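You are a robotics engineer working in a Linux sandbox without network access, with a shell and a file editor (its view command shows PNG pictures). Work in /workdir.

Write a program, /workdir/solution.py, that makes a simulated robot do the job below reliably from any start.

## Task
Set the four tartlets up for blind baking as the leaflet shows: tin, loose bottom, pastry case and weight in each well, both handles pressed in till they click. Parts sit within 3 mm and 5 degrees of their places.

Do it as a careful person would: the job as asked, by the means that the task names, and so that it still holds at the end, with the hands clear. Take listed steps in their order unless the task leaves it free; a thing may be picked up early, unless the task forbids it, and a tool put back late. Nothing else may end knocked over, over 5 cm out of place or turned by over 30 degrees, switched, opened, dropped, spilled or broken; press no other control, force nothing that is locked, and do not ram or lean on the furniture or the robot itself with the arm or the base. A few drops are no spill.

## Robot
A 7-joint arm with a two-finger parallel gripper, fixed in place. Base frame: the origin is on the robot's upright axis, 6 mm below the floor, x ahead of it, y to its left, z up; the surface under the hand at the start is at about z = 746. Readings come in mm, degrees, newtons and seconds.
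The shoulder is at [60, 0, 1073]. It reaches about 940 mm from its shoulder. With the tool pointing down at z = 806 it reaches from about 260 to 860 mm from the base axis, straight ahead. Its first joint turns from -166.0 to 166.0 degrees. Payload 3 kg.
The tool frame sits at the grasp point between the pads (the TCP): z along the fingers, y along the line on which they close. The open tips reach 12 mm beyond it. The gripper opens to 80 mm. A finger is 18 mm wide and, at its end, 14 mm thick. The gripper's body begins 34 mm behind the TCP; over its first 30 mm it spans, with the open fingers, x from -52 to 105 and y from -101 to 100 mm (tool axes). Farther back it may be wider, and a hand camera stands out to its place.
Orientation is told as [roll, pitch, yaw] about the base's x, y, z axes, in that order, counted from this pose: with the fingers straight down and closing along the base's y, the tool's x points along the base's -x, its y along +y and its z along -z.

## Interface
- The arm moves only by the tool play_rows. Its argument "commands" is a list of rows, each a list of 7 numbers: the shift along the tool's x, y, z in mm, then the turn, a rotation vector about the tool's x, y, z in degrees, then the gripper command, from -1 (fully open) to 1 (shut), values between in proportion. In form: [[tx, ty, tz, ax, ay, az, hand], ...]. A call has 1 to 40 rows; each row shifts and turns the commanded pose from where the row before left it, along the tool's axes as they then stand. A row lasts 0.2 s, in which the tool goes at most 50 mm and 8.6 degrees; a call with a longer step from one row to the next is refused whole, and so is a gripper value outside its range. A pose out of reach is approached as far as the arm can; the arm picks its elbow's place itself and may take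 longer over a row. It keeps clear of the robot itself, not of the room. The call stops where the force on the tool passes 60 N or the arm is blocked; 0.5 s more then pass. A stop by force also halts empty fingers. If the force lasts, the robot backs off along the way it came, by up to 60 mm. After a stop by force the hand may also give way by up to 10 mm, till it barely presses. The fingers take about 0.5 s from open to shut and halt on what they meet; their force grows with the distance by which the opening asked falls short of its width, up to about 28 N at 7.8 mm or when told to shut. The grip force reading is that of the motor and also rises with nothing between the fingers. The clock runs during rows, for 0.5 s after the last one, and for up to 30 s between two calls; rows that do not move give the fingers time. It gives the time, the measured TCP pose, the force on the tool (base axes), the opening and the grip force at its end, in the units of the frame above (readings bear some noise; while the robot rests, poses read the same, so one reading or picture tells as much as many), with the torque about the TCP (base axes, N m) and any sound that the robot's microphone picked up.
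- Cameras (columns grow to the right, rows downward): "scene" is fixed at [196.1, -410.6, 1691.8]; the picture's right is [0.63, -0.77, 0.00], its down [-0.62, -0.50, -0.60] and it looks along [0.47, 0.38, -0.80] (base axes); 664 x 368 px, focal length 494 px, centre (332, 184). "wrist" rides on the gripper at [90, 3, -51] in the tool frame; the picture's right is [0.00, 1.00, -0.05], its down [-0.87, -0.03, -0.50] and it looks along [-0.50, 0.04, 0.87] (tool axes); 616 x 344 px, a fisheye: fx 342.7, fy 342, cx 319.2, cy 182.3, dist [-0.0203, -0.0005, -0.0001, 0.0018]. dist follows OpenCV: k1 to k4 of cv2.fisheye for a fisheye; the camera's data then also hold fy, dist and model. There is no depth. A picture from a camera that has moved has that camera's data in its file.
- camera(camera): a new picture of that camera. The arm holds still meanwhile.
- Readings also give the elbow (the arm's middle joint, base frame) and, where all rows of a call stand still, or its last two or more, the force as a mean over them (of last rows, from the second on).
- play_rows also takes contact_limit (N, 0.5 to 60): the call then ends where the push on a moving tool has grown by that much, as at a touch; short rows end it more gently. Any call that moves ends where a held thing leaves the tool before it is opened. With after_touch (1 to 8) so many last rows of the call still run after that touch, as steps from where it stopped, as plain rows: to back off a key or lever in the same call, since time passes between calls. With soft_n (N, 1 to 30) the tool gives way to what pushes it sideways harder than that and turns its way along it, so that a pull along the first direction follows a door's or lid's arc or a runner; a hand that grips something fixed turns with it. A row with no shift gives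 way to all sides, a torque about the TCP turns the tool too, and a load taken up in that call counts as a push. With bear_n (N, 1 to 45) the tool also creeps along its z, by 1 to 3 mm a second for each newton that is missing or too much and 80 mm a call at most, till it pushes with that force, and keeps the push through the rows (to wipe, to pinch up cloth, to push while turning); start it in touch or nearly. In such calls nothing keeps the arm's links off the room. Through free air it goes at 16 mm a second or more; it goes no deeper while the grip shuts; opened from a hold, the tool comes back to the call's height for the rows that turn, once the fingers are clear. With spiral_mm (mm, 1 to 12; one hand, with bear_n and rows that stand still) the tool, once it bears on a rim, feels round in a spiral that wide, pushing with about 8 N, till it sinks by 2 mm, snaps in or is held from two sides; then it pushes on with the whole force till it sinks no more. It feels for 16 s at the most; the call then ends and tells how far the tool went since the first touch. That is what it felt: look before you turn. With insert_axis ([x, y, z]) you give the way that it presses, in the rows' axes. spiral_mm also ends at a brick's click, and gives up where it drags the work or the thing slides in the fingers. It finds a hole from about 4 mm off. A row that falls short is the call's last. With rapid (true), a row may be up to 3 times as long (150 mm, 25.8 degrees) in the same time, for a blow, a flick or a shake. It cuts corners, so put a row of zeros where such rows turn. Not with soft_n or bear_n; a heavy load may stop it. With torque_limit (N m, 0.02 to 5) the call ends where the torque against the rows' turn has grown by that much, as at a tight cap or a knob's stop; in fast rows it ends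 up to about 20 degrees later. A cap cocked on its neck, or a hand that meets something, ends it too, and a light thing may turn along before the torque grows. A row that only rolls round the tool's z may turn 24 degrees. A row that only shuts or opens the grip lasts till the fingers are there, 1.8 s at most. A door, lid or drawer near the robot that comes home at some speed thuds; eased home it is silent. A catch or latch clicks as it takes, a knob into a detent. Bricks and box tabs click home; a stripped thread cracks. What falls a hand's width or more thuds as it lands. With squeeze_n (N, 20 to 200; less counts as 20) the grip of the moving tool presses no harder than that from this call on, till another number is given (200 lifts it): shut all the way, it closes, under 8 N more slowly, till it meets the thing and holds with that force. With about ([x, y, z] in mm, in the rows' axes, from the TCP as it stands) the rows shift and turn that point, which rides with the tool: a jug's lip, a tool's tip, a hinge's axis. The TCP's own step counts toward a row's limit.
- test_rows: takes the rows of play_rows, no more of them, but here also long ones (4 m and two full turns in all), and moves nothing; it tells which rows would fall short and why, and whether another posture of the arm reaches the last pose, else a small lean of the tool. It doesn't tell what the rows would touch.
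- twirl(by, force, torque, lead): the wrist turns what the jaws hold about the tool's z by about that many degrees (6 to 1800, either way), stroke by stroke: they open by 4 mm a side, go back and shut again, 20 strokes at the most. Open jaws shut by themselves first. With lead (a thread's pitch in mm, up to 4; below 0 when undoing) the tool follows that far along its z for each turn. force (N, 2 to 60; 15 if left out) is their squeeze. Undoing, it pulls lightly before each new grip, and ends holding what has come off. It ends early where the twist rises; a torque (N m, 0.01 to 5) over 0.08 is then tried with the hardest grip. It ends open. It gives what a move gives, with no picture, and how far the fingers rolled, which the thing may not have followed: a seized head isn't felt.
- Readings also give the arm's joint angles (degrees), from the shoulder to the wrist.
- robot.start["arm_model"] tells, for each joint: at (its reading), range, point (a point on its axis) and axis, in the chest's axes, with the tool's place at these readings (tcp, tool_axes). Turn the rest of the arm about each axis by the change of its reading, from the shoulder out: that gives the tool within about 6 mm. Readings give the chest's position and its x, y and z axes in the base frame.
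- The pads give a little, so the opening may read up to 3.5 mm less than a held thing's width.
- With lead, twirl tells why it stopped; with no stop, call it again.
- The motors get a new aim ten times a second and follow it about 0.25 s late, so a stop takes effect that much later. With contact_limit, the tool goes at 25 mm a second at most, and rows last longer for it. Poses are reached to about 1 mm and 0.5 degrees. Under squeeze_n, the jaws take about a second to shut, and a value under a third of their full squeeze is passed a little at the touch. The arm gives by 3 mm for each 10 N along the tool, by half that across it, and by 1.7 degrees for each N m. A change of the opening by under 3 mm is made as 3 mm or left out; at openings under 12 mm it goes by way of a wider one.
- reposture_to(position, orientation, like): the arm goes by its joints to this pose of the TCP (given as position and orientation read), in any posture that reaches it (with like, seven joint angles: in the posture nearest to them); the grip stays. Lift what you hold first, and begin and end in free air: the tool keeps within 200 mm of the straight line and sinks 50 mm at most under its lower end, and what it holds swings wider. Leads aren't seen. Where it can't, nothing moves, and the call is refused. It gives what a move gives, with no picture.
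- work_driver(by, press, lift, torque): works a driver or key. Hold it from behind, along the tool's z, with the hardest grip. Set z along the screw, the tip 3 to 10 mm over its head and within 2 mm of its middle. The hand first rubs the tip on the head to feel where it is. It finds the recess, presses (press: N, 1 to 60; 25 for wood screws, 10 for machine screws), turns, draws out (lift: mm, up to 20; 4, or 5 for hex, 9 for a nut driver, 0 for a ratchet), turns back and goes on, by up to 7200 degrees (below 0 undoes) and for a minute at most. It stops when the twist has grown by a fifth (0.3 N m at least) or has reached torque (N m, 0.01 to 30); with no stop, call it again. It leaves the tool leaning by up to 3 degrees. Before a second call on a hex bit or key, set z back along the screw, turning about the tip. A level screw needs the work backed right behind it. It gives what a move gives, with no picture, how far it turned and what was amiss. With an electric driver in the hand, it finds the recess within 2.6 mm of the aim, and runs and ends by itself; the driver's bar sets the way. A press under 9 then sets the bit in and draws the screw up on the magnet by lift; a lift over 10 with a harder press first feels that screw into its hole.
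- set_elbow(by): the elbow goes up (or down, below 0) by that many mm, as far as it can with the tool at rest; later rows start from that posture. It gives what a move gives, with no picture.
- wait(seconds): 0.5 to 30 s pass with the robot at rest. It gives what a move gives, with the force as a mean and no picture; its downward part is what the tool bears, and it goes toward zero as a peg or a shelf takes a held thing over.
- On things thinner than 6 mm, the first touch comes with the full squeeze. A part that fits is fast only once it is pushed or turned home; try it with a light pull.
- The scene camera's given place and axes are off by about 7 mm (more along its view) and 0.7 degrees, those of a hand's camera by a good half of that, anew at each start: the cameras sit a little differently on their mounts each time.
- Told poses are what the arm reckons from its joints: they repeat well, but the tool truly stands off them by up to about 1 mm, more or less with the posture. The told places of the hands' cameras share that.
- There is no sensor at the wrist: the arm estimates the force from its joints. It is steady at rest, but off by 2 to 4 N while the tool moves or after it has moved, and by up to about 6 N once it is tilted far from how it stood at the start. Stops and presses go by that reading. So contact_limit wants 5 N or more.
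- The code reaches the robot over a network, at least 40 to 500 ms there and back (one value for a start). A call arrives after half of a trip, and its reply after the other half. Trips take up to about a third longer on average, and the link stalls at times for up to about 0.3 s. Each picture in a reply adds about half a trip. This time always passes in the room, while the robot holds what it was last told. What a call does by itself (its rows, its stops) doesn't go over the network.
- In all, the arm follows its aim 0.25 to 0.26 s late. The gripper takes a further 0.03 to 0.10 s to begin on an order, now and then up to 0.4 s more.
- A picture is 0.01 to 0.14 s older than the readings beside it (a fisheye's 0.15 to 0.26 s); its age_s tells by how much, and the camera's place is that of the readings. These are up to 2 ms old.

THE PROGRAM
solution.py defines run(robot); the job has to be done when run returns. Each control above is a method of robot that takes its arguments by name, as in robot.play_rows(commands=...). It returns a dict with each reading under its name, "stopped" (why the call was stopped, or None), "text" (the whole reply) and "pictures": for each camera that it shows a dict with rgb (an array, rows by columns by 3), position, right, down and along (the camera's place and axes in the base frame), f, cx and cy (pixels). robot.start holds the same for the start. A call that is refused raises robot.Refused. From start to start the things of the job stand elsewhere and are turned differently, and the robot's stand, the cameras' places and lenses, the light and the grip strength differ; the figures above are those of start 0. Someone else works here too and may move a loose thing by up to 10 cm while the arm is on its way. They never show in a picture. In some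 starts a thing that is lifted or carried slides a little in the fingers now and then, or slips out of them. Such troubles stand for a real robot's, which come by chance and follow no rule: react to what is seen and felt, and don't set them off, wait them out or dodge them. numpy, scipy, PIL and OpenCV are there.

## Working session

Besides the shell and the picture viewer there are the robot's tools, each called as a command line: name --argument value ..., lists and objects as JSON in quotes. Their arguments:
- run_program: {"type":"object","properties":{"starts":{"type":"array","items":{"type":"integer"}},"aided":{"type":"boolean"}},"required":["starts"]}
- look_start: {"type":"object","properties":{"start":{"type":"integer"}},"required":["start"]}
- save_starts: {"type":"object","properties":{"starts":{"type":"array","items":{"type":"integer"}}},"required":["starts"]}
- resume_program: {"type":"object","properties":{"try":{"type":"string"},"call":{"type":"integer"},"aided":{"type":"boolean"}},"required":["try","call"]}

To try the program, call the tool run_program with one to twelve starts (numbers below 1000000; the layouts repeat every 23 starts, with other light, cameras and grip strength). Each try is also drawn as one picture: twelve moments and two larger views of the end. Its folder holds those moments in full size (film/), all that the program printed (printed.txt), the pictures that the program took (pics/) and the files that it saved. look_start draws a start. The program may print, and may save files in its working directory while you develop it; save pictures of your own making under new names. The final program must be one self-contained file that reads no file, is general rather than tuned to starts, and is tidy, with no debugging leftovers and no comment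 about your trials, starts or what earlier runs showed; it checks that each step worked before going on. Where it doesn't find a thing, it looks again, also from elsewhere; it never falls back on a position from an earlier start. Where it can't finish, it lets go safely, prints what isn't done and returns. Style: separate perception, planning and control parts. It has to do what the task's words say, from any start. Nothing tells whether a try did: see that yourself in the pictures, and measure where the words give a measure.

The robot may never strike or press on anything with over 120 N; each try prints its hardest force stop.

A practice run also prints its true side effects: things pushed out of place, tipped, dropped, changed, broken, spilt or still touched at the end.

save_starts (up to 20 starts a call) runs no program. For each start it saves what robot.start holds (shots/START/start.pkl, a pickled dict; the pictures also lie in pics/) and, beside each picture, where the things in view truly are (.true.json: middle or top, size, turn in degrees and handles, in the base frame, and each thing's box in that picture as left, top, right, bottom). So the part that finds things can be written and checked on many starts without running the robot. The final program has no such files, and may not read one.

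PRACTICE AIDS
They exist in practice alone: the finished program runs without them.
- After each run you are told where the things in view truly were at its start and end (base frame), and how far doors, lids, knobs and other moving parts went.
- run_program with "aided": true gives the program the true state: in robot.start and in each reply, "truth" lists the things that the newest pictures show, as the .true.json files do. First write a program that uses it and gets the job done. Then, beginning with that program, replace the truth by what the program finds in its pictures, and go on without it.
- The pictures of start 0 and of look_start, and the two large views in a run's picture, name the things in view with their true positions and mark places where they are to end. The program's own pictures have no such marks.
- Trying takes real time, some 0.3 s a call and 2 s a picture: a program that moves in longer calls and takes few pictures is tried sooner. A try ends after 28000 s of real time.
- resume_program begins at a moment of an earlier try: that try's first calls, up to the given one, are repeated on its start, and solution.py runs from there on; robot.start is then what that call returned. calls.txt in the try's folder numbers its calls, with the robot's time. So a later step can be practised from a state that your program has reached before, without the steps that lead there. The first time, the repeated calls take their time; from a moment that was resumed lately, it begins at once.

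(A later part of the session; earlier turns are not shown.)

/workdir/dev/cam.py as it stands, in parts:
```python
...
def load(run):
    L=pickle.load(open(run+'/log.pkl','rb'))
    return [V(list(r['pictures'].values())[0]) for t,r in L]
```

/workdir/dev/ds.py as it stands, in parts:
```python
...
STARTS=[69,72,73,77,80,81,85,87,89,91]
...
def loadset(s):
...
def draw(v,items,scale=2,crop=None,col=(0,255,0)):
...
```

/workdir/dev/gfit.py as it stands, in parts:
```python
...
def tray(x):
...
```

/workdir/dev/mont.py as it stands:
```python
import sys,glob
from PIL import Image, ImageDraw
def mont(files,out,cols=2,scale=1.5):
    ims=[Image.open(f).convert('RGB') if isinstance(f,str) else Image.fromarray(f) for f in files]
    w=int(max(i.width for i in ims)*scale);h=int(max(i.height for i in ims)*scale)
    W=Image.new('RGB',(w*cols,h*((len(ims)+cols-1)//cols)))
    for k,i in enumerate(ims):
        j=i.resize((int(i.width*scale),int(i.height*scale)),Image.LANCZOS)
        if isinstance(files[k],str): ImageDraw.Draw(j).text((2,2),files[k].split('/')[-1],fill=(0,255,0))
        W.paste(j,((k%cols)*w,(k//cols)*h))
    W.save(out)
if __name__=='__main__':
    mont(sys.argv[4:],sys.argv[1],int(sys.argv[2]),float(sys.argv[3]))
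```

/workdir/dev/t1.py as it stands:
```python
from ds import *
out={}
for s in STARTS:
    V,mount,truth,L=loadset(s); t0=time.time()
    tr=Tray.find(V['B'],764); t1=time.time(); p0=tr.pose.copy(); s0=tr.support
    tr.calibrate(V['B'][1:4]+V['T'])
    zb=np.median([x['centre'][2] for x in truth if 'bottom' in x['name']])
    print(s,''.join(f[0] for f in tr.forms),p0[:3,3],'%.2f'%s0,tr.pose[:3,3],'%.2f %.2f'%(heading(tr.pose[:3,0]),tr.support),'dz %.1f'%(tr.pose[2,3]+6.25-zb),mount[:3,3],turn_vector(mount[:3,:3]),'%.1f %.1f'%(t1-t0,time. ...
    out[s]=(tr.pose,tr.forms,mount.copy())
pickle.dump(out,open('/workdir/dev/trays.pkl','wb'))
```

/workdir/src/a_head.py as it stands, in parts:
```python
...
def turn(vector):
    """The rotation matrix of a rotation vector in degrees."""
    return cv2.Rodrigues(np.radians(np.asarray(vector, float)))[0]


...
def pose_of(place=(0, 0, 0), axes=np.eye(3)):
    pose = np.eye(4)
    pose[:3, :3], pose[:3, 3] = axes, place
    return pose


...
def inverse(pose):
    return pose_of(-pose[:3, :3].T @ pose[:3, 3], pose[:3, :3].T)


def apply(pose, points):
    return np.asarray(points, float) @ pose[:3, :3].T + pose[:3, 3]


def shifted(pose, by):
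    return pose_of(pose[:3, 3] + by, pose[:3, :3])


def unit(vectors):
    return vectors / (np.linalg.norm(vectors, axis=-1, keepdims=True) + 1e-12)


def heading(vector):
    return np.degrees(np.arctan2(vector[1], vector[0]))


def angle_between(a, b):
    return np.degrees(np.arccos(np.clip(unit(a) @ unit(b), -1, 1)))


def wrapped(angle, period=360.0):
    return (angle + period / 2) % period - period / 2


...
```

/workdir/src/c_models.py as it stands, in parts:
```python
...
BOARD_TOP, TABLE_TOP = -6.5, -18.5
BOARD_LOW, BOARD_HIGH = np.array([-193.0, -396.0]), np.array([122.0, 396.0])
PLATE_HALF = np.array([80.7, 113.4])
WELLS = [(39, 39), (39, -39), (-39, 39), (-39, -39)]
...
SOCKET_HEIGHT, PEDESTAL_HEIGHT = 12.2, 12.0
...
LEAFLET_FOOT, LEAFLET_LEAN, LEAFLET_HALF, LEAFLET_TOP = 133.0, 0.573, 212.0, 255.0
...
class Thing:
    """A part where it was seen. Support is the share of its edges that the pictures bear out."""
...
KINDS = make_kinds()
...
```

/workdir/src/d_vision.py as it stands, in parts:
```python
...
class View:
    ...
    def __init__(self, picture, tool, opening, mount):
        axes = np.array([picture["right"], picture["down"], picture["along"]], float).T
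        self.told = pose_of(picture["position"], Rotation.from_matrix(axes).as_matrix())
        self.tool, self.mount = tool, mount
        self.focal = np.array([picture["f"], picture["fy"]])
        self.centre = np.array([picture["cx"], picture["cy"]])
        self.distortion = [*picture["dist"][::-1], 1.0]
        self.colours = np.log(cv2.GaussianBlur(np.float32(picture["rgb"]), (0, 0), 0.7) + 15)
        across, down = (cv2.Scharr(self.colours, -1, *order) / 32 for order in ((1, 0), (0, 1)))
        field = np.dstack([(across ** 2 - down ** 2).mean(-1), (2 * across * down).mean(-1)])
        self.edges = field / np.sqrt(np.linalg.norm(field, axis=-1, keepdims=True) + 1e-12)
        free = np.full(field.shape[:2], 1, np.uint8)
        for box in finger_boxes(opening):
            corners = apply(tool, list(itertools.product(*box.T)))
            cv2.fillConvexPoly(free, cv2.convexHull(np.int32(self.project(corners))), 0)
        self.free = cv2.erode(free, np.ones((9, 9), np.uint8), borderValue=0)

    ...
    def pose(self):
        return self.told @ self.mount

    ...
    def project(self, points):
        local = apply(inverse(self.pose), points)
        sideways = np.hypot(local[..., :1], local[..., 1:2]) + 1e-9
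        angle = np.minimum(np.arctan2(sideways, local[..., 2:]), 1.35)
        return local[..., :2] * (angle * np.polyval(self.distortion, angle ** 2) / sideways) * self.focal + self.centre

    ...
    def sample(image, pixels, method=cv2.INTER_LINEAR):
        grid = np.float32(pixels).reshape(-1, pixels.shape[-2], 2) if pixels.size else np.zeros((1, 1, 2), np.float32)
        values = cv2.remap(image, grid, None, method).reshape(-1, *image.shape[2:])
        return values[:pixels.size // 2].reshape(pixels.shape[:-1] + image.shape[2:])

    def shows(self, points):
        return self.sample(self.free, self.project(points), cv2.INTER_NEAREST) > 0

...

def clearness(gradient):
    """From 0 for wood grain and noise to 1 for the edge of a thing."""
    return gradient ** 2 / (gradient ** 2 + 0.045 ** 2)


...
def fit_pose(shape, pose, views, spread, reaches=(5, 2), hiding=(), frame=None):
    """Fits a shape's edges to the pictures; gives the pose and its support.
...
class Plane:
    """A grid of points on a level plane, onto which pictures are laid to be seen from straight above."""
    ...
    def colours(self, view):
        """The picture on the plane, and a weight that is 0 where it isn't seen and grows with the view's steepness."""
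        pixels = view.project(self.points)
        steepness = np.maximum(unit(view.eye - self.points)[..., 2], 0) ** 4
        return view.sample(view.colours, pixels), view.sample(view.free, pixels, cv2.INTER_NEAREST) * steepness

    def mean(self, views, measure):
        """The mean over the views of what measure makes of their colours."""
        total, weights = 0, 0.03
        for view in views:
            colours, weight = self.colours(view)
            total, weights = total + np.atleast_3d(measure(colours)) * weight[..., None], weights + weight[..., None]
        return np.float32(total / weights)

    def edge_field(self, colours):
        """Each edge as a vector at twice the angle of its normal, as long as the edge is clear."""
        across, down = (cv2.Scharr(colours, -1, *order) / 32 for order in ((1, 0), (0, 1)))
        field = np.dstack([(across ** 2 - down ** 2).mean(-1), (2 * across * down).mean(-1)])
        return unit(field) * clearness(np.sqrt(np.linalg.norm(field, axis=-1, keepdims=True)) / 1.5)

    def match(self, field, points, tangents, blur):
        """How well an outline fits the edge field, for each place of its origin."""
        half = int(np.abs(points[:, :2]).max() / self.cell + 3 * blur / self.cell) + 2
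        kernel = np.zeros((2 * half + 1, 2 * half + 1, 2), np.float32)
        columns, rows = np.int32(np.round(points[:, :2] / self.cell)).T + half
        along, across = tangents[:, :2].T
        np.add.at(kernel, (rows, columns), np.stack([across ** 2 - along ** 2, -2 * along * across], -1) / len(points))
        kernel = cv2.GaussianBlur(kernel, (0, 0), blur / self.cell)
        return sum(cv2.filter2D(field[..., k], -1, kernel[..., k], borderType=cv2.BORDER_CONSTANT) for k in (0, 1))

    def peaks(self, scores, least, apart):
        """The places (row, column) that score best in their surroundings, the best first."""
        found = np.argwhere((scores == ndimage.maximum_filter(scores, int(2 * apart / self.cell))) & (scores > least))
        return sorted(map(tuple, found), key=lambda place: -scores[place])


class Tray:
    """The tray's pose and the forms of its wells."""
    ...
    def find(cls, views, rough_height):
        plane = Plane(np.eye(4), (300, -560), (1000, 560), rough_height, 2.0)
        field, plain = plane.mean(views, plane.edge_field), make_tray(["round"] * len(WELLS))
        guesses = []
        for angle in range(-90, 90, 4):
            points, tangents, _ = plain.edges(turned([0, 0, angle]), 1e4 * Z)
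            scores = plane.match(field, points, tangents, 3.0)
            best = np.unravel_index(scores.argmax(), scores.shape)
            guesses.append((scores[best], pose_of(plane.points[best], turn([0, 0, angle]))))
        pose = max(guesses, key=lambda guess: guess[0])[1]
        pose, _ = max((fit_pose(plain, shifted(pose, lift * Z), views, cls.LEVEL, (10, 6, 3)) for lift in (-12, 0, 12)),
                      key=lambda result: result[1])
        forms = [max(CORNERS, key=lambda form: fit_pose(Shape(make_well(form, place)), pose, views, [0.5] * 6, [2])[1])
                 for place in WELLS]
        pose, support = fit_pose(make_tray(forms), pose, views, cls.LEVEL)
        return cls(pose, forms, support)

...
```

View /workdir/v/m.png

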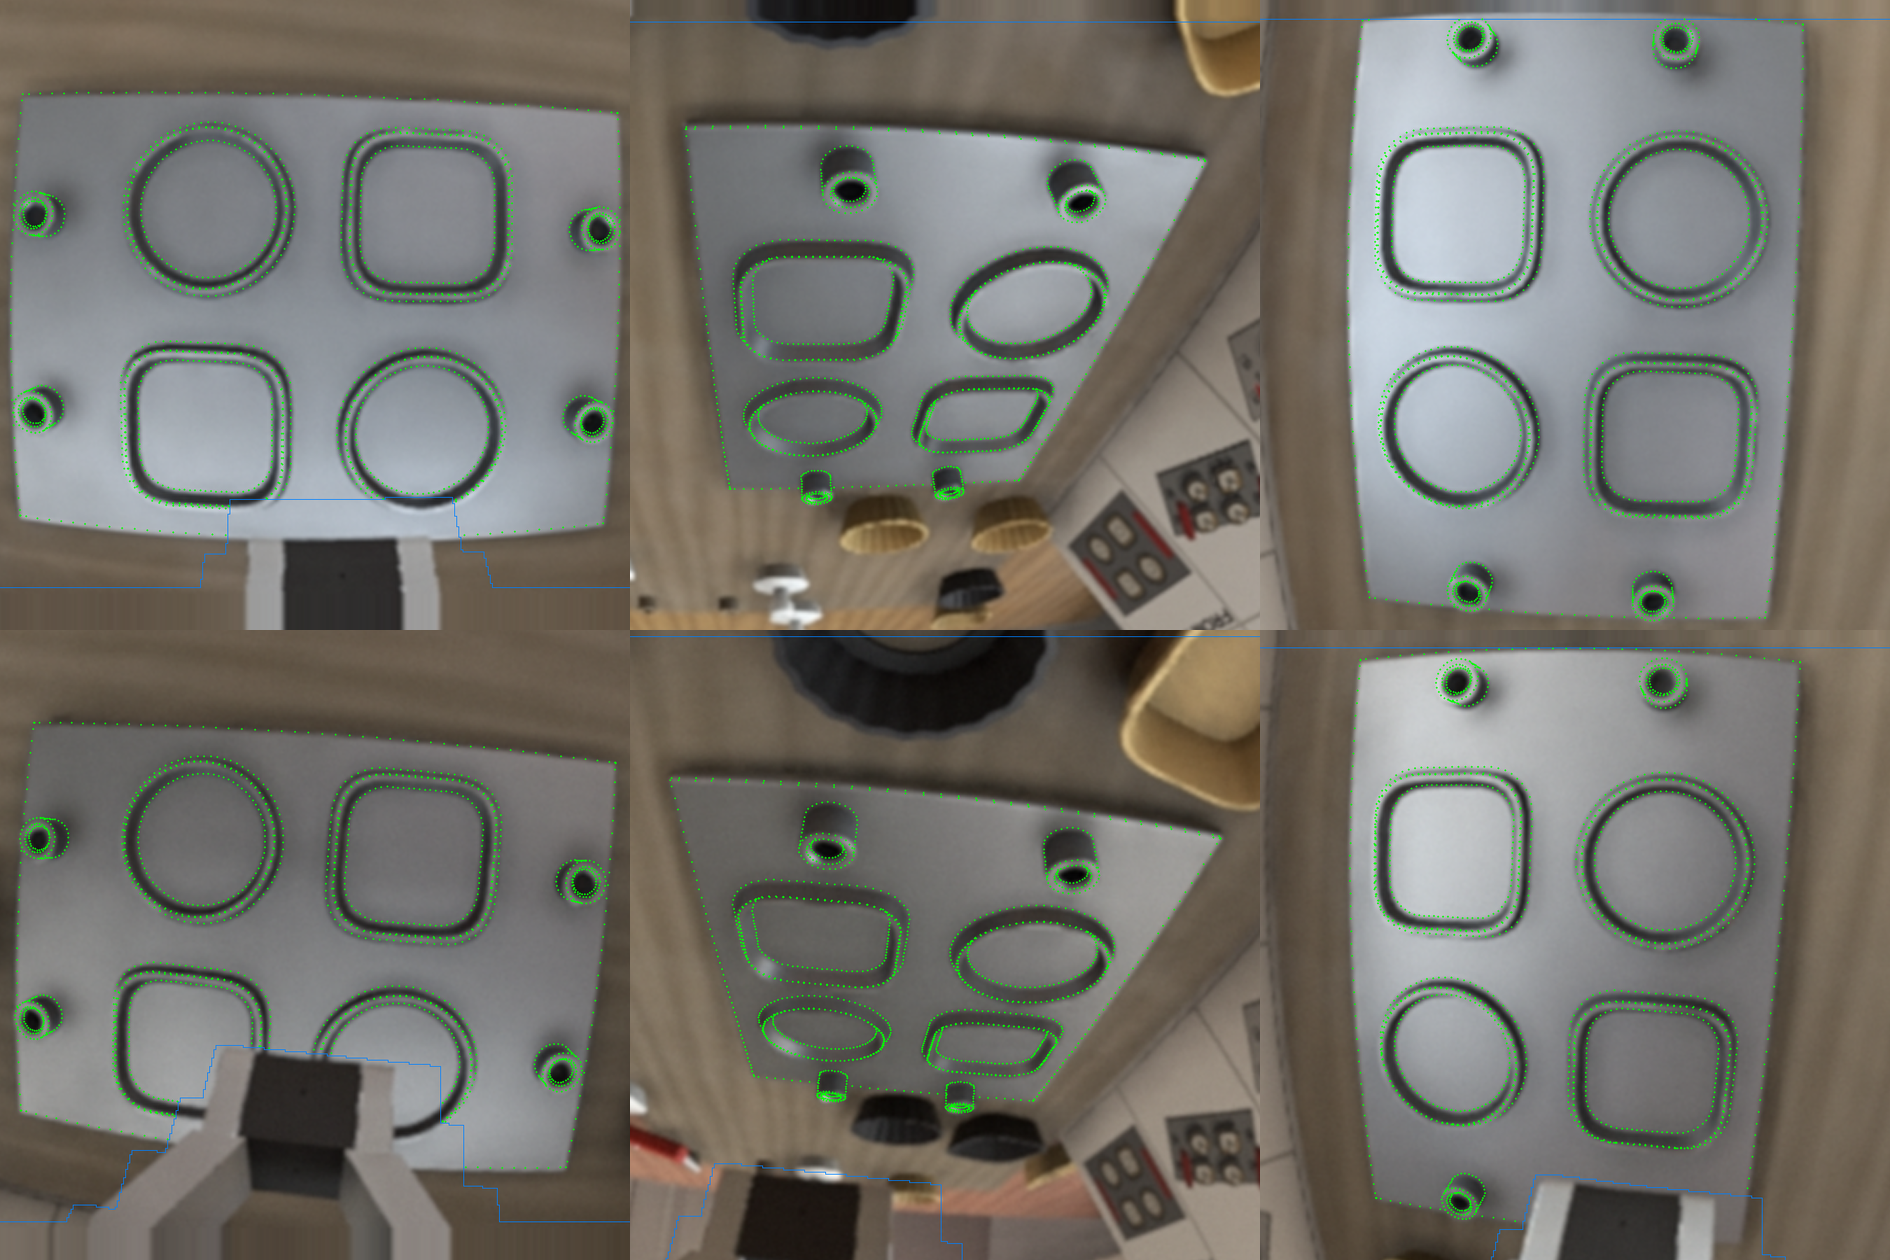

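```bash
cd /workdir && python3 - <<'E'
s=open('src/d_vision.py').read()
old=s[s.index('        self.colours = np.log('):s.index('        free = np.full(')]
new='''        self.colours = cv2.GaussianBlur(np.float32(picture["rgb"]), (0, 0), 0.7)
        self.edges = edge_field(self.colours)
'''
s=s.replace(old,new).replace('np.full(field.shape[:2], 1, np.uint8)','np.ones(self.colours.shape[:2], np.uint8)')
s=s.replace('''def clearness(gradient):''','''def edge_field(colours):
    """Each pixel's gradient, relative to the brightness round it, as a vector at twice its angle."""
    across, down = (cv2.Scharr(colours, -1, *order) / 32 for order in ((1, 0), (0, 1)))
    field = np.dstack([(across ** 2 - down ** 2).mean(-1), (2 * across * down).mean(-1)])
    brightness = cv2.GaussianBlur(colours.mean(-1), (0, 0), 6) + 15
    return field / (brightness * np.sqrt(np.linalg.norm(field, axis=-1) + 1e-9))[..., None]


def clear_edges(colours):
    field = edge_field(colours)
    return unit(field) * clearness(np.linalg.norm(field, axis=-1, keepdims=True) / 1.5)


def clearness(gradient):''')
old=s[s.index('    def edge_field(self, colours):'):s.index('    def match(self')]
s=s.replace(old,'').replace('plane.edge_field','clear_edges')
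open('src/d_vision.py','w').write(s)
E
cd dev && cat >> ds.py <<'E'
def kind_of(name):
    fam='bottom' if 'bottom' in name else 'tin' if 'tin' in name else 'case' if 'case' in name else 'weight' if 'weight' in name else 'handle'
    return [k for k in KINDS if k.family==fam and name.startswith(k.form)][0]
def tpose(x):
    k=kind_of(x['name']); R=turn([0,0,x['yaw']]); c=np.array(x['centre'],float)
    if not x['tilt']: c[2]=(c[2]+sum(x['foot_top_z']))/3
    return pose_of(c-R@k.shape.middle,R)
E
cat > t3.py <<'E'
from ds import *
TR=pickle.load(open('trays.pkl','rb')); S={}
for s in STARTS:
    V,mount,truth,L=loadset(s); pose,forms,m=TR[s]; mount[:]=m; E=[]; B=[];zb=[]
    for x in truth:
        if x['tilt']>1: continue
        k=kind_of(x['name']); p=tpose(x)
        vs=[v for v in V['N'] if v.shows(p[None,:3,3])[0] and np.linalg.norm(v.eye-p[:3,3])<300]
        if len(vs)<2: continue
        q,sup=fit_pose(k.shape,p,vs,[5,5,5,.1,.1,5]); E.append(q[:3,3]-p[:3,3]); 
        q2,sup2=fit_pose(k.shape,p,V['B'],[5,5,5,.1,.1,5]); B.append(q2[:3,3]-p[:3,3]); S.setdefault(k.name,[]).append((sup,sup2,E[-1][2],B[-1][2]))
        if k.family in('tin','case'): zb.append(pose[2,3]-p[2,3])
    print(s,len(E),np.mean(E,0),np.std(E,0),np.mean(B,0),np.std(B,0),'tray over board %.2f'%np.mean(zb))
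for k,v in S.items(): print(k,np.min(v,0)[:2],np.mean(v,0))
E
python3 t1.py; python3 t3.py
```

```text
69 rssr [708.75  39.43 763.49] 0.47 [708.02  35.1  764.96] -8.81 0.63 dz 1.2 [-1.85 -0.94 -1.02] [-0.09 -0.26 -0.24] 1.6 0.6 16
72 rssr [694.84 129.62 765.96] 0.55 [692.69 130.85 766.59] 11.64 0.55 dz -0.2 [ 0.89 -2.24 -0.27] [-0.02  0.06  0.06] 1.7 0.6 16
73 rssr [ 694.77 -128.14  751.71] 0.47 [ 698.53 -125.35  759.53] -0.83 0.56 dz 0.8 [ 4.01  1.35 -5.73] [-0.48 -0.18  0.42] 1.7 0.6 16
77 rssr [ 679.01 -142.27  754.48] 0.46 [ 678.35 -127.98  750.81] -8.22 0.60 dz 1.1 [ 3.72 -2.54  0.68] [ 0.03  1.04 -0.21] 1.6 0.6 17
80 rssr [663.69 -97.52 762.56] 0.47 [665.83 -94.95 768.39] -12.17 0.58 dz 1.6 [ 5.74  1.74 -4.86] [-0.13 -0.36 -0.36] 1.6 0.6 17
81 rssr [715.39 -60.07 756.36] 0.44 [715.3  -57.97 754.79] 5.29 0.63 dz 1.0 [ 2.51 -3.42  1.62] [-0.13 -0.    0.58] 1.6 0.5 16
85 rssr [694.35  69.43 754.82] 0.51 [695.92  77.51 753.98] -7.71 0.57 dz 1.2 [ 0.58 -2.63  2.05] [-0.4   0.72  0.06] 1.6 0.6 16
87 rssr [691.28  -6.96 758.69] 0.57 [689.42  -2.5  766.06] 4.49 0.52 dz 1.3 [ 2.52  1.97 -8.1 ] [ 0.17  0.16 -0.17] 1.7 0.6 18
89 rssr [674.67 -61.53 753.84] 0.63 [675.48 -49.47 757.16] -12.57 0.64 dz 0.4 [ 8.23 -0.29 -3.86] [-0.1   0.36 -0.09] 1.6 0.6 16
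91 rssr [696.28 -36.86 739.34] 0.46 [696.86 -30.17 749.02] -8.00 0.60 dz 0.3 [ 2.43 -1.6  -8.98] [-0.43  0.38  0.3 ] 1.6 0.5 16
69 9 [ 0.09 -1.41 -0.2 ] [0.96 0.42 0.62] [-0.44 -1.17 -0.06] [0.55 0.41 1.02] tray over board 7.01
72 9 [ 0.01 -0.05  0.18] [0.38 0.46 0.58] [ 0.1   0.02 -0.75] [0.56 0.33 0.41] tray over board 6.32
73 10 [-0.56 -0.92  0.24] [0.42 0.26 0.5 ] [-0.56 -0.75 -0.77] [0.33 0.76 2.59] tray over board 7.05
77 7 [ 0.44 -0.15 -0.33] [0.67 0.44 1.1 ] [ 0.42  0.43 -0.32] [0.43 0.49 0.88] tray over board 6.88
80 10 [0.53 1.15 1.34] [0.69 0.5  0.61] [0.08 1.08 0.96] [0.71 0.33 1.24] tray over board 7.91
81 8 [0.06 0.89 0.25] [0.52 0.34 0.75] [-0.13  0.87  0.2 ] [0.6  0.55 1.13] tray over board 6.86
85 11 [0.32 0.68 0.73] [0.45 0.6  0.71] [-0.63  0.24  1.9 ] [0.54 0.99 1.15] tray over board 7.58
87 9 [ 0.35 -0.17  0.33] [0.58 0.71 1.03] [-0.11  0.37  0.38] [0.8  0.24 1.47] tray over board 7.68
89 12 [ 0.36 -0.14  1.03] [0.29 0.45 0.81] [ 0.57  0.06 -0.16] [0.49 0.39 1.06] tray over board 7.20
91 8 [ 0.29 -0.72 -0.6 ] [0.33 0.67 0.62] [-0.29 -0.6  -0.65] [0.59 0.4  1.19] tray over board 6.10
round tin [0.42 0.4 ] [ 0.51  0.49  0.01 -0.24]
round bottom [0.77 0.69] [0.84 0.8  0.18 1.19]
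round case [0.49 0.35] [ 0.61  0.43  0.01 -0.94]
round weight [0.49 0.46] [ 0.59  0.55  0.63 -0.72]
square tin [0.4  0.41] [0.54 0.47 0.5  0.39]
square case [0.53 0.4 ] [ 0.65  0.45  0.49 -0.04]
square weight [0.51 0.46] [ 0.59  0.54  0.75 -0.5 ]
square bottom [0.63 0.67] [0.8  0.78 0.45 1.61]
```

```bash
cd /workdir/dev && cat > t4.py <<'E'
from ds import *
TR=pickle.load(open('trays.pkl','rb')); S={}; ims=[]
def feat(c): return np.array([np.log(c[0]/c[1]),np.log(c[1]/c[2]),c.mean()])
for s in STARTS:
    V,mount,truth,L=loadset(s); pose,forms,m=TR[s]; mount[:]=m; F={}
    P=apply(pose,[(x,y,0) for x in range(-70,71,10) for y in range(-90,91,10)])
    F['tray']=[feat(np.median(v.sample(v.colours,v.project(P)),0)) for v in V['B'][1:4]]
    P=apply(pose,[(x,y,-6) for x in range(-180,-90,10) for y in range(-90,91,10)])
    F['board']=[feat(np.median(v.sample(v.colours,v.project(P)),0)) for v in V['B'][1:4]]
    P=apply(pose,[(x,y,-18) for x in range(-260,-210,10) for y in range(-190,191,10)])
    F['table']=[feat(np.median(v.sample(v.colours,v.project(P)),0)) for v in V['B'][1:4]]
    for x in truth:
        k=kind_of(x['name']); p=tpose(x); so=k.shape.solids[0]; P=apply(p,so.middle+.8*(so.cloud-so.middle))
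        for v in V['B']+V['N']:
            if v.shows(P).all():
                f=feat(np.median(v.sample(v.colours,v.project(P)),0)); f[2]/=np.median(v.colours)/100
                F.setdefault(k.family,[]).append(f)
    print(s,' '.join(f'{k} {np.median(v,0)[0]:.2f} {np.median(v,0)[1]:.2f} {np.percentile(np.array(v)[:,2],5):.0f}-{np.percentile(np.array(v)[:,2],95):.0f} |' for k,v in F.items()))
    pl=Plane(pose,(-330,-540),(230,540),8,2.0)
    ims.append(np.uint8(np.clip(pl.mean(V['B'],lambda c:c),0,255)))
    ims.append(np.uint8(np.clip(np.repeat(np.linalg.norm(pl.mean(V['B'],clear_edges),axis=-1,keepdims=True),3,2)*300,0,255)))
mont(ims[:14],'/workdir/v/m.png',7,1)
E
python3 t4.py
```

```text
69 tray -0.01 -0.03 116-174 | board 0.15 0.16 102-117 | table 0.24 0.19 90-105 | tin 0.05 0.02 26-80 | bottom 0.09 0.04 111-274 | case 0.25 0.45 91-121 | weight 0.03 0.02 166-224 |
72 tray -0.05 -0.05 159-196 | board 0.11 0.16 128-134 | table 0.22 0.36 127-135 | tin 0.03 0.02 26-71 | bottom 0.04 0.02 101-240 | case 0.19 0.42 86-109 | weight -0.01 0.00 156-203 |
73 tray 0.01 -0.02 188-222 | board 0.15 0.12 142-152 | table 0.21 0.44 105-111 | tin 0.08 0.03 28-77 | bottom 0.06 0.01 126-238 | case 0.24 0.31 96-125 | weight 0.04 0.02 162-219 |
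77 tray -0.03 0.05 158-180 | board 0.11 0.22 121-123 | table 0.23 0.19 106-108 | tin 0.03 0.11 28-74 | bottom 0.01 0.08 119-251 | case 0.19 0.43 91-121 | weight 0.00 0.08 167-226 | handle 0.28 0.19 82-91 |
80 tray -0.02 -0.09 129-148 | board 0.07 0.07 95-108 | table 0.16 0.35 89-105 | tin 0.02 -0.04 29-68 | bottom 0.02 -0.05 115-274 | case 0.12 0.25 88-114 | weight 0.01 -0.03 105-211 | handle 0.09 0.14 68-85 |
81 tray 0.02 0.08 151-173 | board 0.19 0.23 115-126 | table 0.27 0.18 125-138 | tin 0.11 0.14 27-65 | bottom 0.10 0.12 99-228 | case 0.30 0.45 76-104 | weight 0.08 0.12 136-196 |
85 tray 0.01 0.01 123-193 | board 0.13 0.22 113-128 | table 0.19 0.45 97-108 | tin 0.07 0.08 27-77 | bottom 0.08 0.10 110-263 | case 0.19 0.44 94-127 | weight 0.04 0.07 167-225 |
87 tray -0.01 -0.02 134-175 | board 0.11 0.16 110-122 | table 0.33 0.19 123-134 | tin 0.05 0.06 28-70 | bottom 0.04 0.03 99-258 | case 0.19 0.41 71-106 | weight 0.02 0.03 146-215 | handle 0.27 0.16 83-138 |
89 tray -0.08 -0.01 123-159 | board 0.02 0.19 103-104 | table 0.16 0.14 104-108 | tin -0.03 0.05 23-76 | bottom -0.03 0.05 114-264 | case 0.06 0.45 84-115 | weight -0.06 0.04 152-214 |
91 tray 0.05 -0.06 164-224 | board 0.19 0.08 139-151 | table 0.31 0.14 114-120 | tin 0.12 -0.02 34-72 | bottom 0.11 -0.00 126-217 | case 0.27 0.27 97-124 | weight 0.08 -0.02 161-211 |
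```

View /workdir/v/m.png

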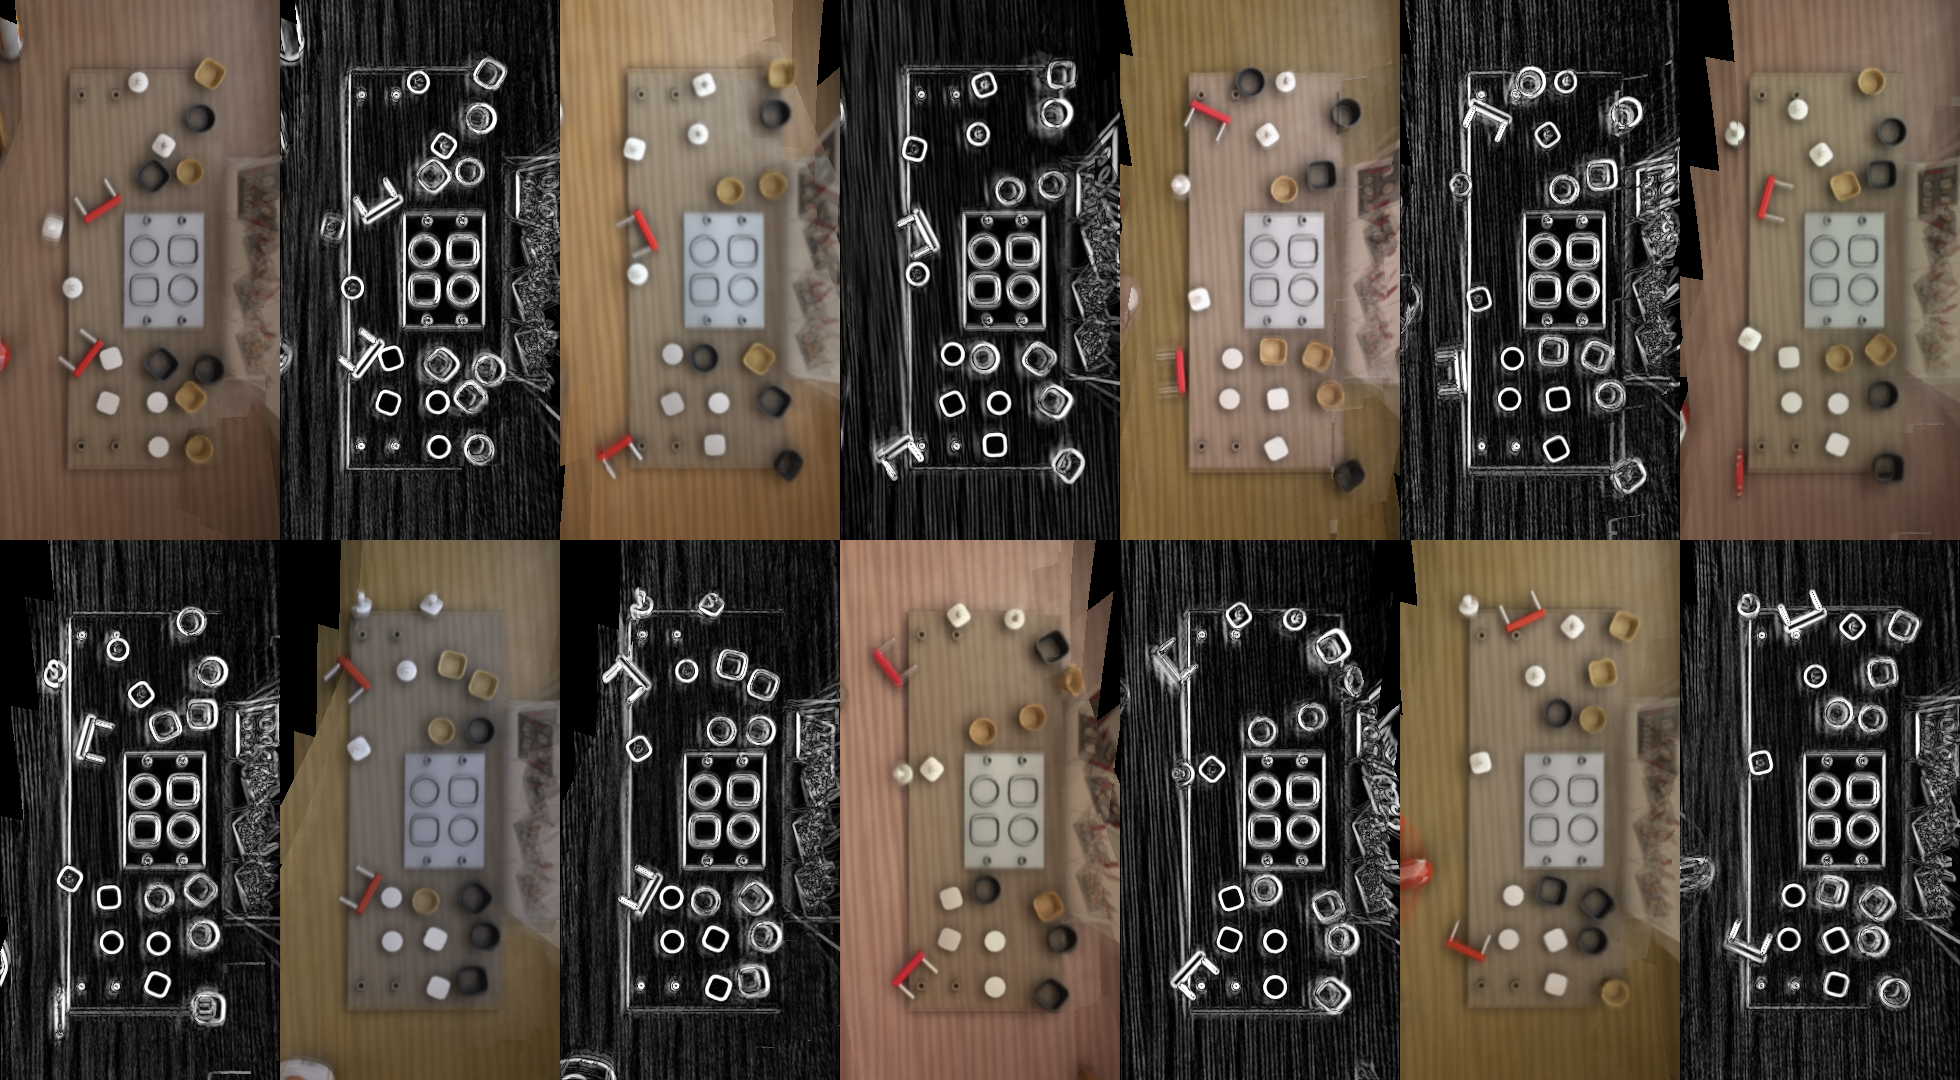

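```bash
cd /workdir
cat > src/e_finder.py <<'E'


def ground_height(points):
    """The height of the table, the board or the tray under points of the tray's frame."""
    flat = points[..., :2]
    on_board = ((flat > BOARD_LOW) & (flat < BOARD_HIGH)).all(-1)
    return np.where((np.abs(flat) < PLATE_HALF).all(-1), 0.0, np.where(on_board, BOARD_TOP, TABLE_TOP))


def resting_pose(shape, axes, place, lift=0.0):
    """The pose in the tray's frame of a shape that has its middle over a place and just touches the ground."""
    pose = pose_of([*place[:2], 0] - axes @ shape.middle, axes)
    cloud = apply(pose, shape.cloud)
    return shifted(pose, ((ground_height(cloud) - cloud[:, 2]).max() + lift) * Z)


class Finder:
    """Finds parts by their edges, and tells their sorts apart by their looks and shapes."""

    # Bounds on redness and yellowness (against the tray's grey), brightness and the edges within a part's face.
    LOOKS = {"tin": [(-1, 0.3), (-1, 0.22), (0, 0.8), (0, 1)],
             "bottom": [(-1, 0.3), (-1, 0.16), (0.7, 9), (0, 0.12)],
             "case": [(-1, 0.5), (0.22, 9), (0.5, 9), (0, 1)],
             "weight": [(-1, 0.3), (-1, 0.18), (0.85, 9), (0.08, 1)],
             "handle": [(0.5, 9), (-9, 9), (0, 9), (0, 1)]}
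    LEVEL, LOOSE = [6, 6, 0.7, 0.1, 0.1, 20], [6, 6, 6, 15, 15, 20]
    LEAST_SUPPORT, GOOD_SUPPORT = 0.3, 0.42

    def __init__(self, tray, views):
        self.tray = tray
        points = apply(tray.pose, [(x, y, 0) for x in range(-70, 71, 10) for y in range(-90, 91, 10)])
        grey = np.median(np.vstack([view.sample(view.colours, view.project(points[view.shows(points)]))
                                    for view in views]), 0)
        self.grey = grey / grey.mean()

    @staticmethod
    def best_views(views, point, count):
        """The views that show a point from nearest and steepest."""
        ring = point + 20 * np.array([X, Y, -X, -Y])
        views = [view for view in views if view.shows(ring).sum() >= 3]
        return sorted(views, key=lambda view: np.square(view.eye - point).sum() / (view.eye - point)[2])[:count]

    def looks(self, thing, views):
        body, found = thing.kind.shape.solids[0], []
        wide, inner = (apply(thing.pose, np.vstack([body.middle + s * (body.cloud - body.middle) for s in shares]))
                       for shares in ([0.85], [0.2, 0.4, 0.6]))
        for view in views:
            if min(view.shows(wide).mean(), view.shows(inner).mean()) > 0.3:
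                colours = view.sample(view.colours, view.project(wide[view.shows(wide)]))
                red, green, blue = np.median(colours, 0) / self.grey + 1
                edges = np.linalg.norm(view.sample(view.edges, view.project(inner[view.shows(inner)])), axis=1)
                found.append([np.log(red / green), np.log(green / blue), (red + green + blue) / 3 / view.brightness,
                              clearness(edges).mean()])
        return np.median(found, 0) if found else np.full(4, np.nan)

    def looks_right(self, thing, views):
        return all(low <= value <= high
                   for value, (low, high) in zip(self.looks(thing, views), self.LOOKS[thing.kind.family]))

    def spots(self, views, low, high):
        """Places where a ring of edges or a red bar lies, in the tray's frame, with the bar's heading."""
        plane = Plane(self.tray.pose, low, high, 2.0, 2.0)
        open_ground = (plane.local[..., 0] < LEAFLET_FOOT) | (np.abs(plane.local[..., 1]) > LEAFLET_HALF + 10)
        field = plane.mean(views, clear_edges)
        outward = np.array([turn([0, 0, angle]) @ X for angle in range(0, 360, 4)])
        scores = open_ground * np.max([plane.match(field, radius * outward, np.cross(Z, outward), 3.5)
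                                       for radius in (20, 25)], 0)
        found = [(plane.local[place], None) for place in plane.peaks(scores, 0.15, 20)]
        redness = plane.mean(views, lambda colours: np.log((colours[..., 0] + 1) / (colours[..., 1] + 1)))[..., 0]
        blobs, count = ndimage.label(open_ground & (redness > 0.55 + np.log(self.grey[0] / self.grey[1])))
        for points in (plane.local[blobs == label] for label in range(1, count + 1)):
            if 300 < len(points) * plane.cell ** 2 < 4000:
                found.append((points.mean(0), heading(np.linalg.eigh(np.cov(points[:, :2].T))[1][:, 1])))
        return found

    def guesses(self, kind, place, bar_heading, any_way):
        """Ways in which a part may lie at a spot, as (pose, whether it is level)."""
        if kind.family == "handle":
            for roll in (45, -45, 135, -135) if any_way else (0, 90, -90, 180):
                axes = turn([0, 0, bar_heading]) @ turn([roll, 0, 0])
                pose = resting_pose(kind.shape, axes, place + axes @ (kind.shape.middle - kind.shape.solids[0].middle))
                yield from [(pose, False)] + [(pose, True)] * (not any_way)
            return
        beyond = np.clip(place[:2], BOARD_LOW + 25, BOARD_HIGH - 25) - place[:2]
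        if any_way:
            tilts = [(tilt * turn([0, 0, angle]) @ X, False) for tilt in (30, 70, 110, 150) for angle in range(0, 360, 45)]
            tilts += [(0 * X, False), (180 * X, True)]
        else:
            tilts = [(0 * X, True)] + [(25 * unit(np.cross([*beyond, 0], Z)), False)] * bool(beyond.any())
        for (tilt, level), angle in itertools.product(tilts, range(0, kind.period or 1, 30)):
            for lift in (0, PEDESTAL_HEIGHT) if kind.family == "bottom" and level else (0,):
                yield resting_pose(kind.shape, turn(tilt) @ turn([0, 0, angle]), place, lift), level

    def identify(self, spot, views, kinds):
        """The part that explains a spot best, or None."""
        place, bar_heading = spot
        views = self.best_views(views, apply(self.tray.pose, place), 4)
        kinds = [kind for kind in kinds if views and (kind.family == "handle") == (bar_heading is not None)]
        best, best_score = None, self.LEAST_SUPPORT
        for any_way in (False, True):
            tries = []
            for kind in kinds:
                for pose, level in self.guesses(kind, place, bar_heading, any_way):
                    spread = self.spread(pose, level)
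                    thing = Thing(kind, *fit_pose(kind.shape, self.tray.pose @ pose, views[:3], spread, (8, 4)))
                    if self.looks_right(thing, views):
                        tries.append((thing, spread, level))
            for thing, spread, level in sorted(tries, key=lambda entry: -entry[0].support)[:4]:
                thing = Thing(thing.kind, *fit_pose(thing.kind.shape, thing.pose, views, spread, (4, 3, 2)))
                if thing.support + 0.03 * level > best_score and self.looks_right(thing, views):
                    best, best_score = thing, thing.support + 0.03 * level
            if best_score > self.GOOD_SUPPORT:
                break
        return best

    def spread(self, pose, level):
        """How free a fit is along and about a part's own axes; a level part keeps its height and its tilt."""
        upright = np.abs(pose[2, :3]) > 0.9
        return [*np.where(upright, 0.5, 6), *np.where(upright, 20, 0.05)] if level else [6, 6, 6, 20, 20, 20]

    def find(self, views, kinds, low, high, known=()):
        """The parts of some kinds within a rectangle of the tray's frame, apart from those that are known."""
        found = []
        for spot in self.spots(views, low, high):
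            point = apply(self.tray.pose, spot[0])
            taken = [thing.middle for thing in known if (thing.kind.family == "handle") == (spot[1] is not None)]
            if all(np.linalg.norm((point - middle)[:2]) > 25 for middle in taken):
                found.append(self.identify(spot, views, kinds))
        kept = []
        for thing in sorted(filter(None, found), key=lambda thing: -thing.support):
            if all(np.linalg.norm(thing.middle - other.middle) > 25 for other in kept):
                kept.append(thing)
        return kept
E
sed -i 's/^        self.edges = edge_field(self.colours)/        self.edges, self.brightness = edge_field(self.colours), np.median(self.colours)/' src/d_vision.py
sed -i '/LEVEL, LOOSE = /d' src/e_finder.py
cd dev && cat > t5.py <<'E'
from ds import *
TR=pickle.load(open('trays.pkl','rb')); out={}; ims=[]
for s in (list(map(int,sys.argv[1:])) or STARTS):
    V,mount,truth,L=loadset(s); pose,forms,m=TR[s]; mount[:]=m; tr=Tray(pose,forms,1); t0=time.time()
    vs=V['A']+V['B']+V['T']+V['N']; F=Finder(tr,V['B'][1:4]+V['T'])
    sp=F.spots(vs,(-330,-520),(220,520))
    wells=[Thing(KINDS[0],pose@pose_of([*w,0])) for w in WELLS]
    th=F.find(vs,KINDS,(-330,-520),(220,520),wells); out[s]=[(t.kind.name,t.pose) for t in th]
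    print('==',s,len(sp),len(th),'%.1fs'%(time.time()-t0),'min sup %.2f'%min(t.support for t in th)); used=[]
    for x in truth:
        t=min(th,key=lambda t:np.linalg.norm(t.middle-x['centre'])); e=t.middle-x['centre']; tilt=angle_between(t.pose[:3,2],Z); used.append(t)
        ey=wrapped(heading(t.pose[:3,0])-x['yaw'],90) if t.kind.period==90 else 0
        if np.linalg.norm(e)>3 or t.kind is not kind_of(x['name']) or x['tilt']>1 or tilt>1 or abs(ey)>2:
            print('  ',x['name'],'|',t.kind.name,e,'tilt',x['tilt'],'%.0f yaw %.0f sup %.2f'%(tilt,ey,t.support),F.looks(t,F.best_views(vs,t.middle,4)))
    for t in th:
        if t not in used: print('   extra',t.kind.name,apply(inverse(pose),t.middle),'tilt %.0f sup %.2f'%(angle_between(t.pose[:3,2],Z),t.support),F.looks(t,F.best_views(vs,t.middle,4)))
        if t.kind.family=='handle' or t not in used or t.pose[2,2]<.99: ims.append(draw(F.best_views(vs,t.middle,1)[0],[(t.kind.shape,t.pose)],3,450))
    for fam in('bottom','weight'):
        a=[F.looks(t,F.best_views(vs,t.middle,4)) for t in th if t.kind.family==fam]; print('    ',fam,np.min(a,0),np.max(a,0))
pickle.dump(out,open('things.pkl','wb')); mont(ims,'/workdir/v/m.png',8,.52)
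E
timeout 570 python3 t5.py
```

```text
== 69 29 20 50.2s min sup 0.30
   extra handle [-137.2  -140.88    1.12] tilt 90 sup 0.56 [1.31 0.11 0.87 0.29]
   extra handle [-170.41  163.05    1.85] tilt 90 sup 0.46 [1.32 0.1  0.89 0.23]
   extra square bottom [-59.93 -93.57   0.96] tilt 8 sup 0.31 [0.03 0.03 1.09 0.04]
   extra square bottom [ 62.86 -93.55  -0.22] tilt 12 sup 0.30 [-0.01 -0.    1.6   0.01]
     bottom [-0.01 -0.    1.09  0.01] [0.06 0.08 2.17 0.04]
     weight [-0.    0.03  1.87  0.22] [0.02 0.05 2.09 0.4 ]
== 72 29 21 61.1s min sup 0.27
   square tartlet tin | square tin [ 0.64 -0.   -0.49] tilt 22 22 yaw 4 sup 0.49 [0.14 0.12 0.27 0.5 ]
   square pastry case | square case [ 1.42 -1.38  8.66] tilt 0 156 yaw 13 sup 0.40 [0.25 0.46 0.97 0.58]
   extra handle [-212.47  377.62   -1.69] tilt 90 sup 0.56 [1.27 0.13 0.84 0.26]
   extra handle [-177.44  -70.72    0.98] tilt 90 sup 0.43 [1.29 0.08 0.88 0.4 ]
   extra square bottom [-60.46  93.57  -0.64] tilt 0 sup 0.32 [0.02 0.01 1.23 0.01]
   extra square bottom [-60.45 -94.55   0.1 ] tilt 180 sup 0.27 [0.01 0.01 1.31 0.02]
   extra square bottom [60.5  93.51 -0.05] tilt 0 sup 0.27 [0.   0.   1.43 0.02]
     bottom [0.   0.   1.23 0.  ] [0.07 0.06 2.27 0.02]
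     weight [0.01 0.04 1.86 0.22] [0.04 0.04 1.9  0.35]
== 73 29 19 58.2s min sup 0.32
   square tartlet tin | square tin [-0.36 -0.92  0.01] tilt 18 18 yaw 2 sup 0.44 [0.12 0.11 0.28 0.54]
   round pie weight | round weight [-1.25  0.52  0.26] tilt 26 26 yaw 0 sup 0.50 [0.02 0.03 1.83 0.29]
   extra handle [-158.4  -299.88   -0.02] tilt 94 sup 0.50 [ 1.02 -0.11  1.02  0.42]
   extra handle [-232.15  203.73   -9.91] tilt 90 sup 0.39 [ 1.12 -0.09  0.9   0.4 ]
   extra square bottom [-60.76  93.01   0.1 ] tilt 171 sup 0.32 [0.01 0.   1.36 0.03]
     bottom [-0.03  0.    1.36  0.  ] [0.04 0.03 2.12 0.03]
     weight [-0.01  0.03  1.83  0.16] [0.02 0.04 2.02 0.42]
== 77 29 21 53.1s min sup 0.29
   rack handle | handle [ 0.02  0.54 -0.51] tilt 180 180 yaw 0 sup 0.46 [1.01 0.07 0.69 0.44]
   extra handle [-138.83 -141.69    0.44] tilt 90 sup 0.44 [ 1.2  -0.02  0.88  0.45]
   extra square case [-327.13 -508.36   10.95] tilt 58 sup 0.32 [0.45 0.63 1.13 0.53]
   extra square bottom [-61.22 -94.69   3.93] tilt 22 sup 0.30 [0.02 0.01 1.15 0.02]
   extra square bottom [-60.36  93.41  -0.33] tilt 0 sup 0.29 [0.01 0.01 1.32 0.02]
     bottom [ 0.01 -0.02  1.15  0.01] [0.07 0.05 2.24 0.02]
     weight [0.02 0.02 1.98 0.25] [0.02 0.04 2.05 0.37]
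== 80 30 20 64.7s min sup 0.31
   square pie weight | square weight [0.64 1.57 2.64] tilt 28 26 yaw -5 sup 0.51 [0.02 0.06 1.54 0.39]
   round pie weight | round weight [ 1.89 -1.59 -0.75] tilt 32 30 yaw 0 sup 0.47 [0.01 0.05 1.72 0.44]
   rack handle | handle [-0.48  0.51  2.58] tilt 90 90 yaw 0 sup 0.43 [0.9  0.3  0.87 0.23]
   extra handle [-199.02 -262.91    0.98] tilt 90 sup 0.48 [0.85 0.24 0.87 0.46]
   extra round case [-190.74 -241.05   16.21] tilt 113 sup 0.33 [0.14 0.23 0.71 0.46]
   extra square bottom [-60.5   93.16  -0.48] tilt 0 sup 0.31 [0.   0.01 1.4  0.03]
     bottom [0.   0.01 1.4  0.01] [0.05 0.06 2.42 0.03]
     weight [-0.    0.03  1.54  0.22] [0.02 0.06 2.04 0.44]
== 81 28 21 50.9s min sup 0.27
   square pastry case | square case [-0.03  0.69 -0.64] tilt 24 23 yaw 5 sup 0.45 [0.26 0.37 0.9  0.62]
   round pie weight | round weight [0.22 0.94 0.47] tilt 36 37 yaw 0 sup 0.63 [0.03 0.03 1.59 0.36]
   extra handle [-179.32  331.83    1.41] tilt 90 sup 0.48 [ 1.27 -0.23  0.86  0.3 ]
   extra handle [-220.84 -301.28   -6.84] tilt 103 sup 0.46 [ 1.4  -0.3   0.8   0.44]
   extra square bottom [-60.28  93.19  -0.6 ] tilt 0 sup 0.30 [ 0.02 -0.    1.2   0.03]
   extra square bottom [-60.36 -93.48  -0.13] tilt 180 sup 0.29 [0.03 0.01 1.13 0.04]
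   extra square bottom [60.35 93.2  -0.27] tilt 0 sup 0.27 [ 0.01 -0.01  1.37  0.03]
     bottom [-0.   -0.01  1.13  0.01] [0.06 0.03 2.2  0.04]
     weight [0.01 0.02 1.59 0.22] [0.03 0.03 2.03 0.46]
== 85 28 18 41.7s min sup 0.42
   round pie weight | round weight [-0.05  1.27  0.91] tilt 35 34 yaw 0 sup 0.47 [-0.    0.03  1.91  0.31]
   extra handle [ -88.06 -399.8     0.98] tilt 90 sup 0.49 [0.91 0.23 0.97 0.36]
   extra handle [-192.54  260.12    1.04] tilt 96 sup 0.46 [1.07 0.37 0.84 0.28]
     bottom [0.01 0.02 1.63 0.01] [0.06 0.08 2.3  0.02]
     weight [-0.01  0.03  1.91  0.19] [-0.    0.04  2.15  0.39]
== 87 28 18 74.6s min sup 0.37
   square pastry case | square case [-0.96  2.87 -1.04] tilt 23 22 yaw 2 sup 0.37 [0.22 0.43 0.86 0.54]
   round pastry case | round case [1.44 1.06 7.2 ] tilt 0 153 yaw 0 sup 0.39 [0.19 0.38 0.94 0.36]
   rack handle | handle [ 0.14 -1.1   1.47] tilt 105 106 yaw 0 sup 0.48 [1.06 0.2  0.75 0.44]
   rack handle | handle [ 0.88 -1.24 -0.9 ] tilt 93 89 yaw 0 sup 0.41 [1.07 0.17 0.77 0.25]
     bottom [0.01 0.02 1.69 0.  ] [0.05 0.05 2.3  0.01]
     weight [0.   0.03 1.83 0.24] [0.01 0.03 2.04 0.41]
== 89 27 20 40.8s min sup 0.29
   extra handle [-177.79  206.66    2.06] tilt 90 sup 0.51 [0.89 0.57 0.88 0.48]
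   extra handle [-139.27 -404.52   -3.65] tilt 107 sup 0.45 [0.9  0.47 0.84 0.39]
   extra square bottom [-60.42  93.35  -0.22] tilt 0 sup 0.31 [0.01 0.01 1.37 0.01]
   extra square bottom [ 60.08 -93.5    0.15] tilt 0 sup 0.29 [-0.01 -0.    1.51  0.04]
     bottom [-0.01 -0.    1.37  0.  ] [0.04 0.07 2.36 0.04]
     weight [-0.    0.01  1.84  0.26] [0.01 0.04 2.03 0.41]
== 91 27 21 41.8s min sup 0.27
   square pie weight | square weight [ 0.59 -0.74 -0.72] tilt 26 25 yaw 4 sup 0.61 [0.02 0.04 1.85 0.23]
   extra handle [-215.13  182.63   -4.32] tilt 84 sup 0.57 [ 1.21 -0.16  0.95  0.34]
   extra handle [ -95.63 -397.58    1.67] tilt 118 sup 0.42 [ 0.98 -0.1   0.89  0.6 ]
   extra square bottom [ 59.57 -93.86   0.1 ] tilt 172 sup 0.31 [-0.01  0.    1.55  0.05]
   extra square bottom [-60.6   93.5    0.38] tilt 173 sup 0.31 [0.03 0.01 1.26 0.03]
   extra square bottom [-60.25 -92.38   0.5 ] tilt 0 sup 0.27 [0.01 0.01 1.15 0.03]
     bottom [-0.03  0.    1.15  0.01] [0.05 0.06 2.09 0.05]
     weight [-0.02  0.04  1.85  0.22] [0.02 0.05 2.   0.37]
```

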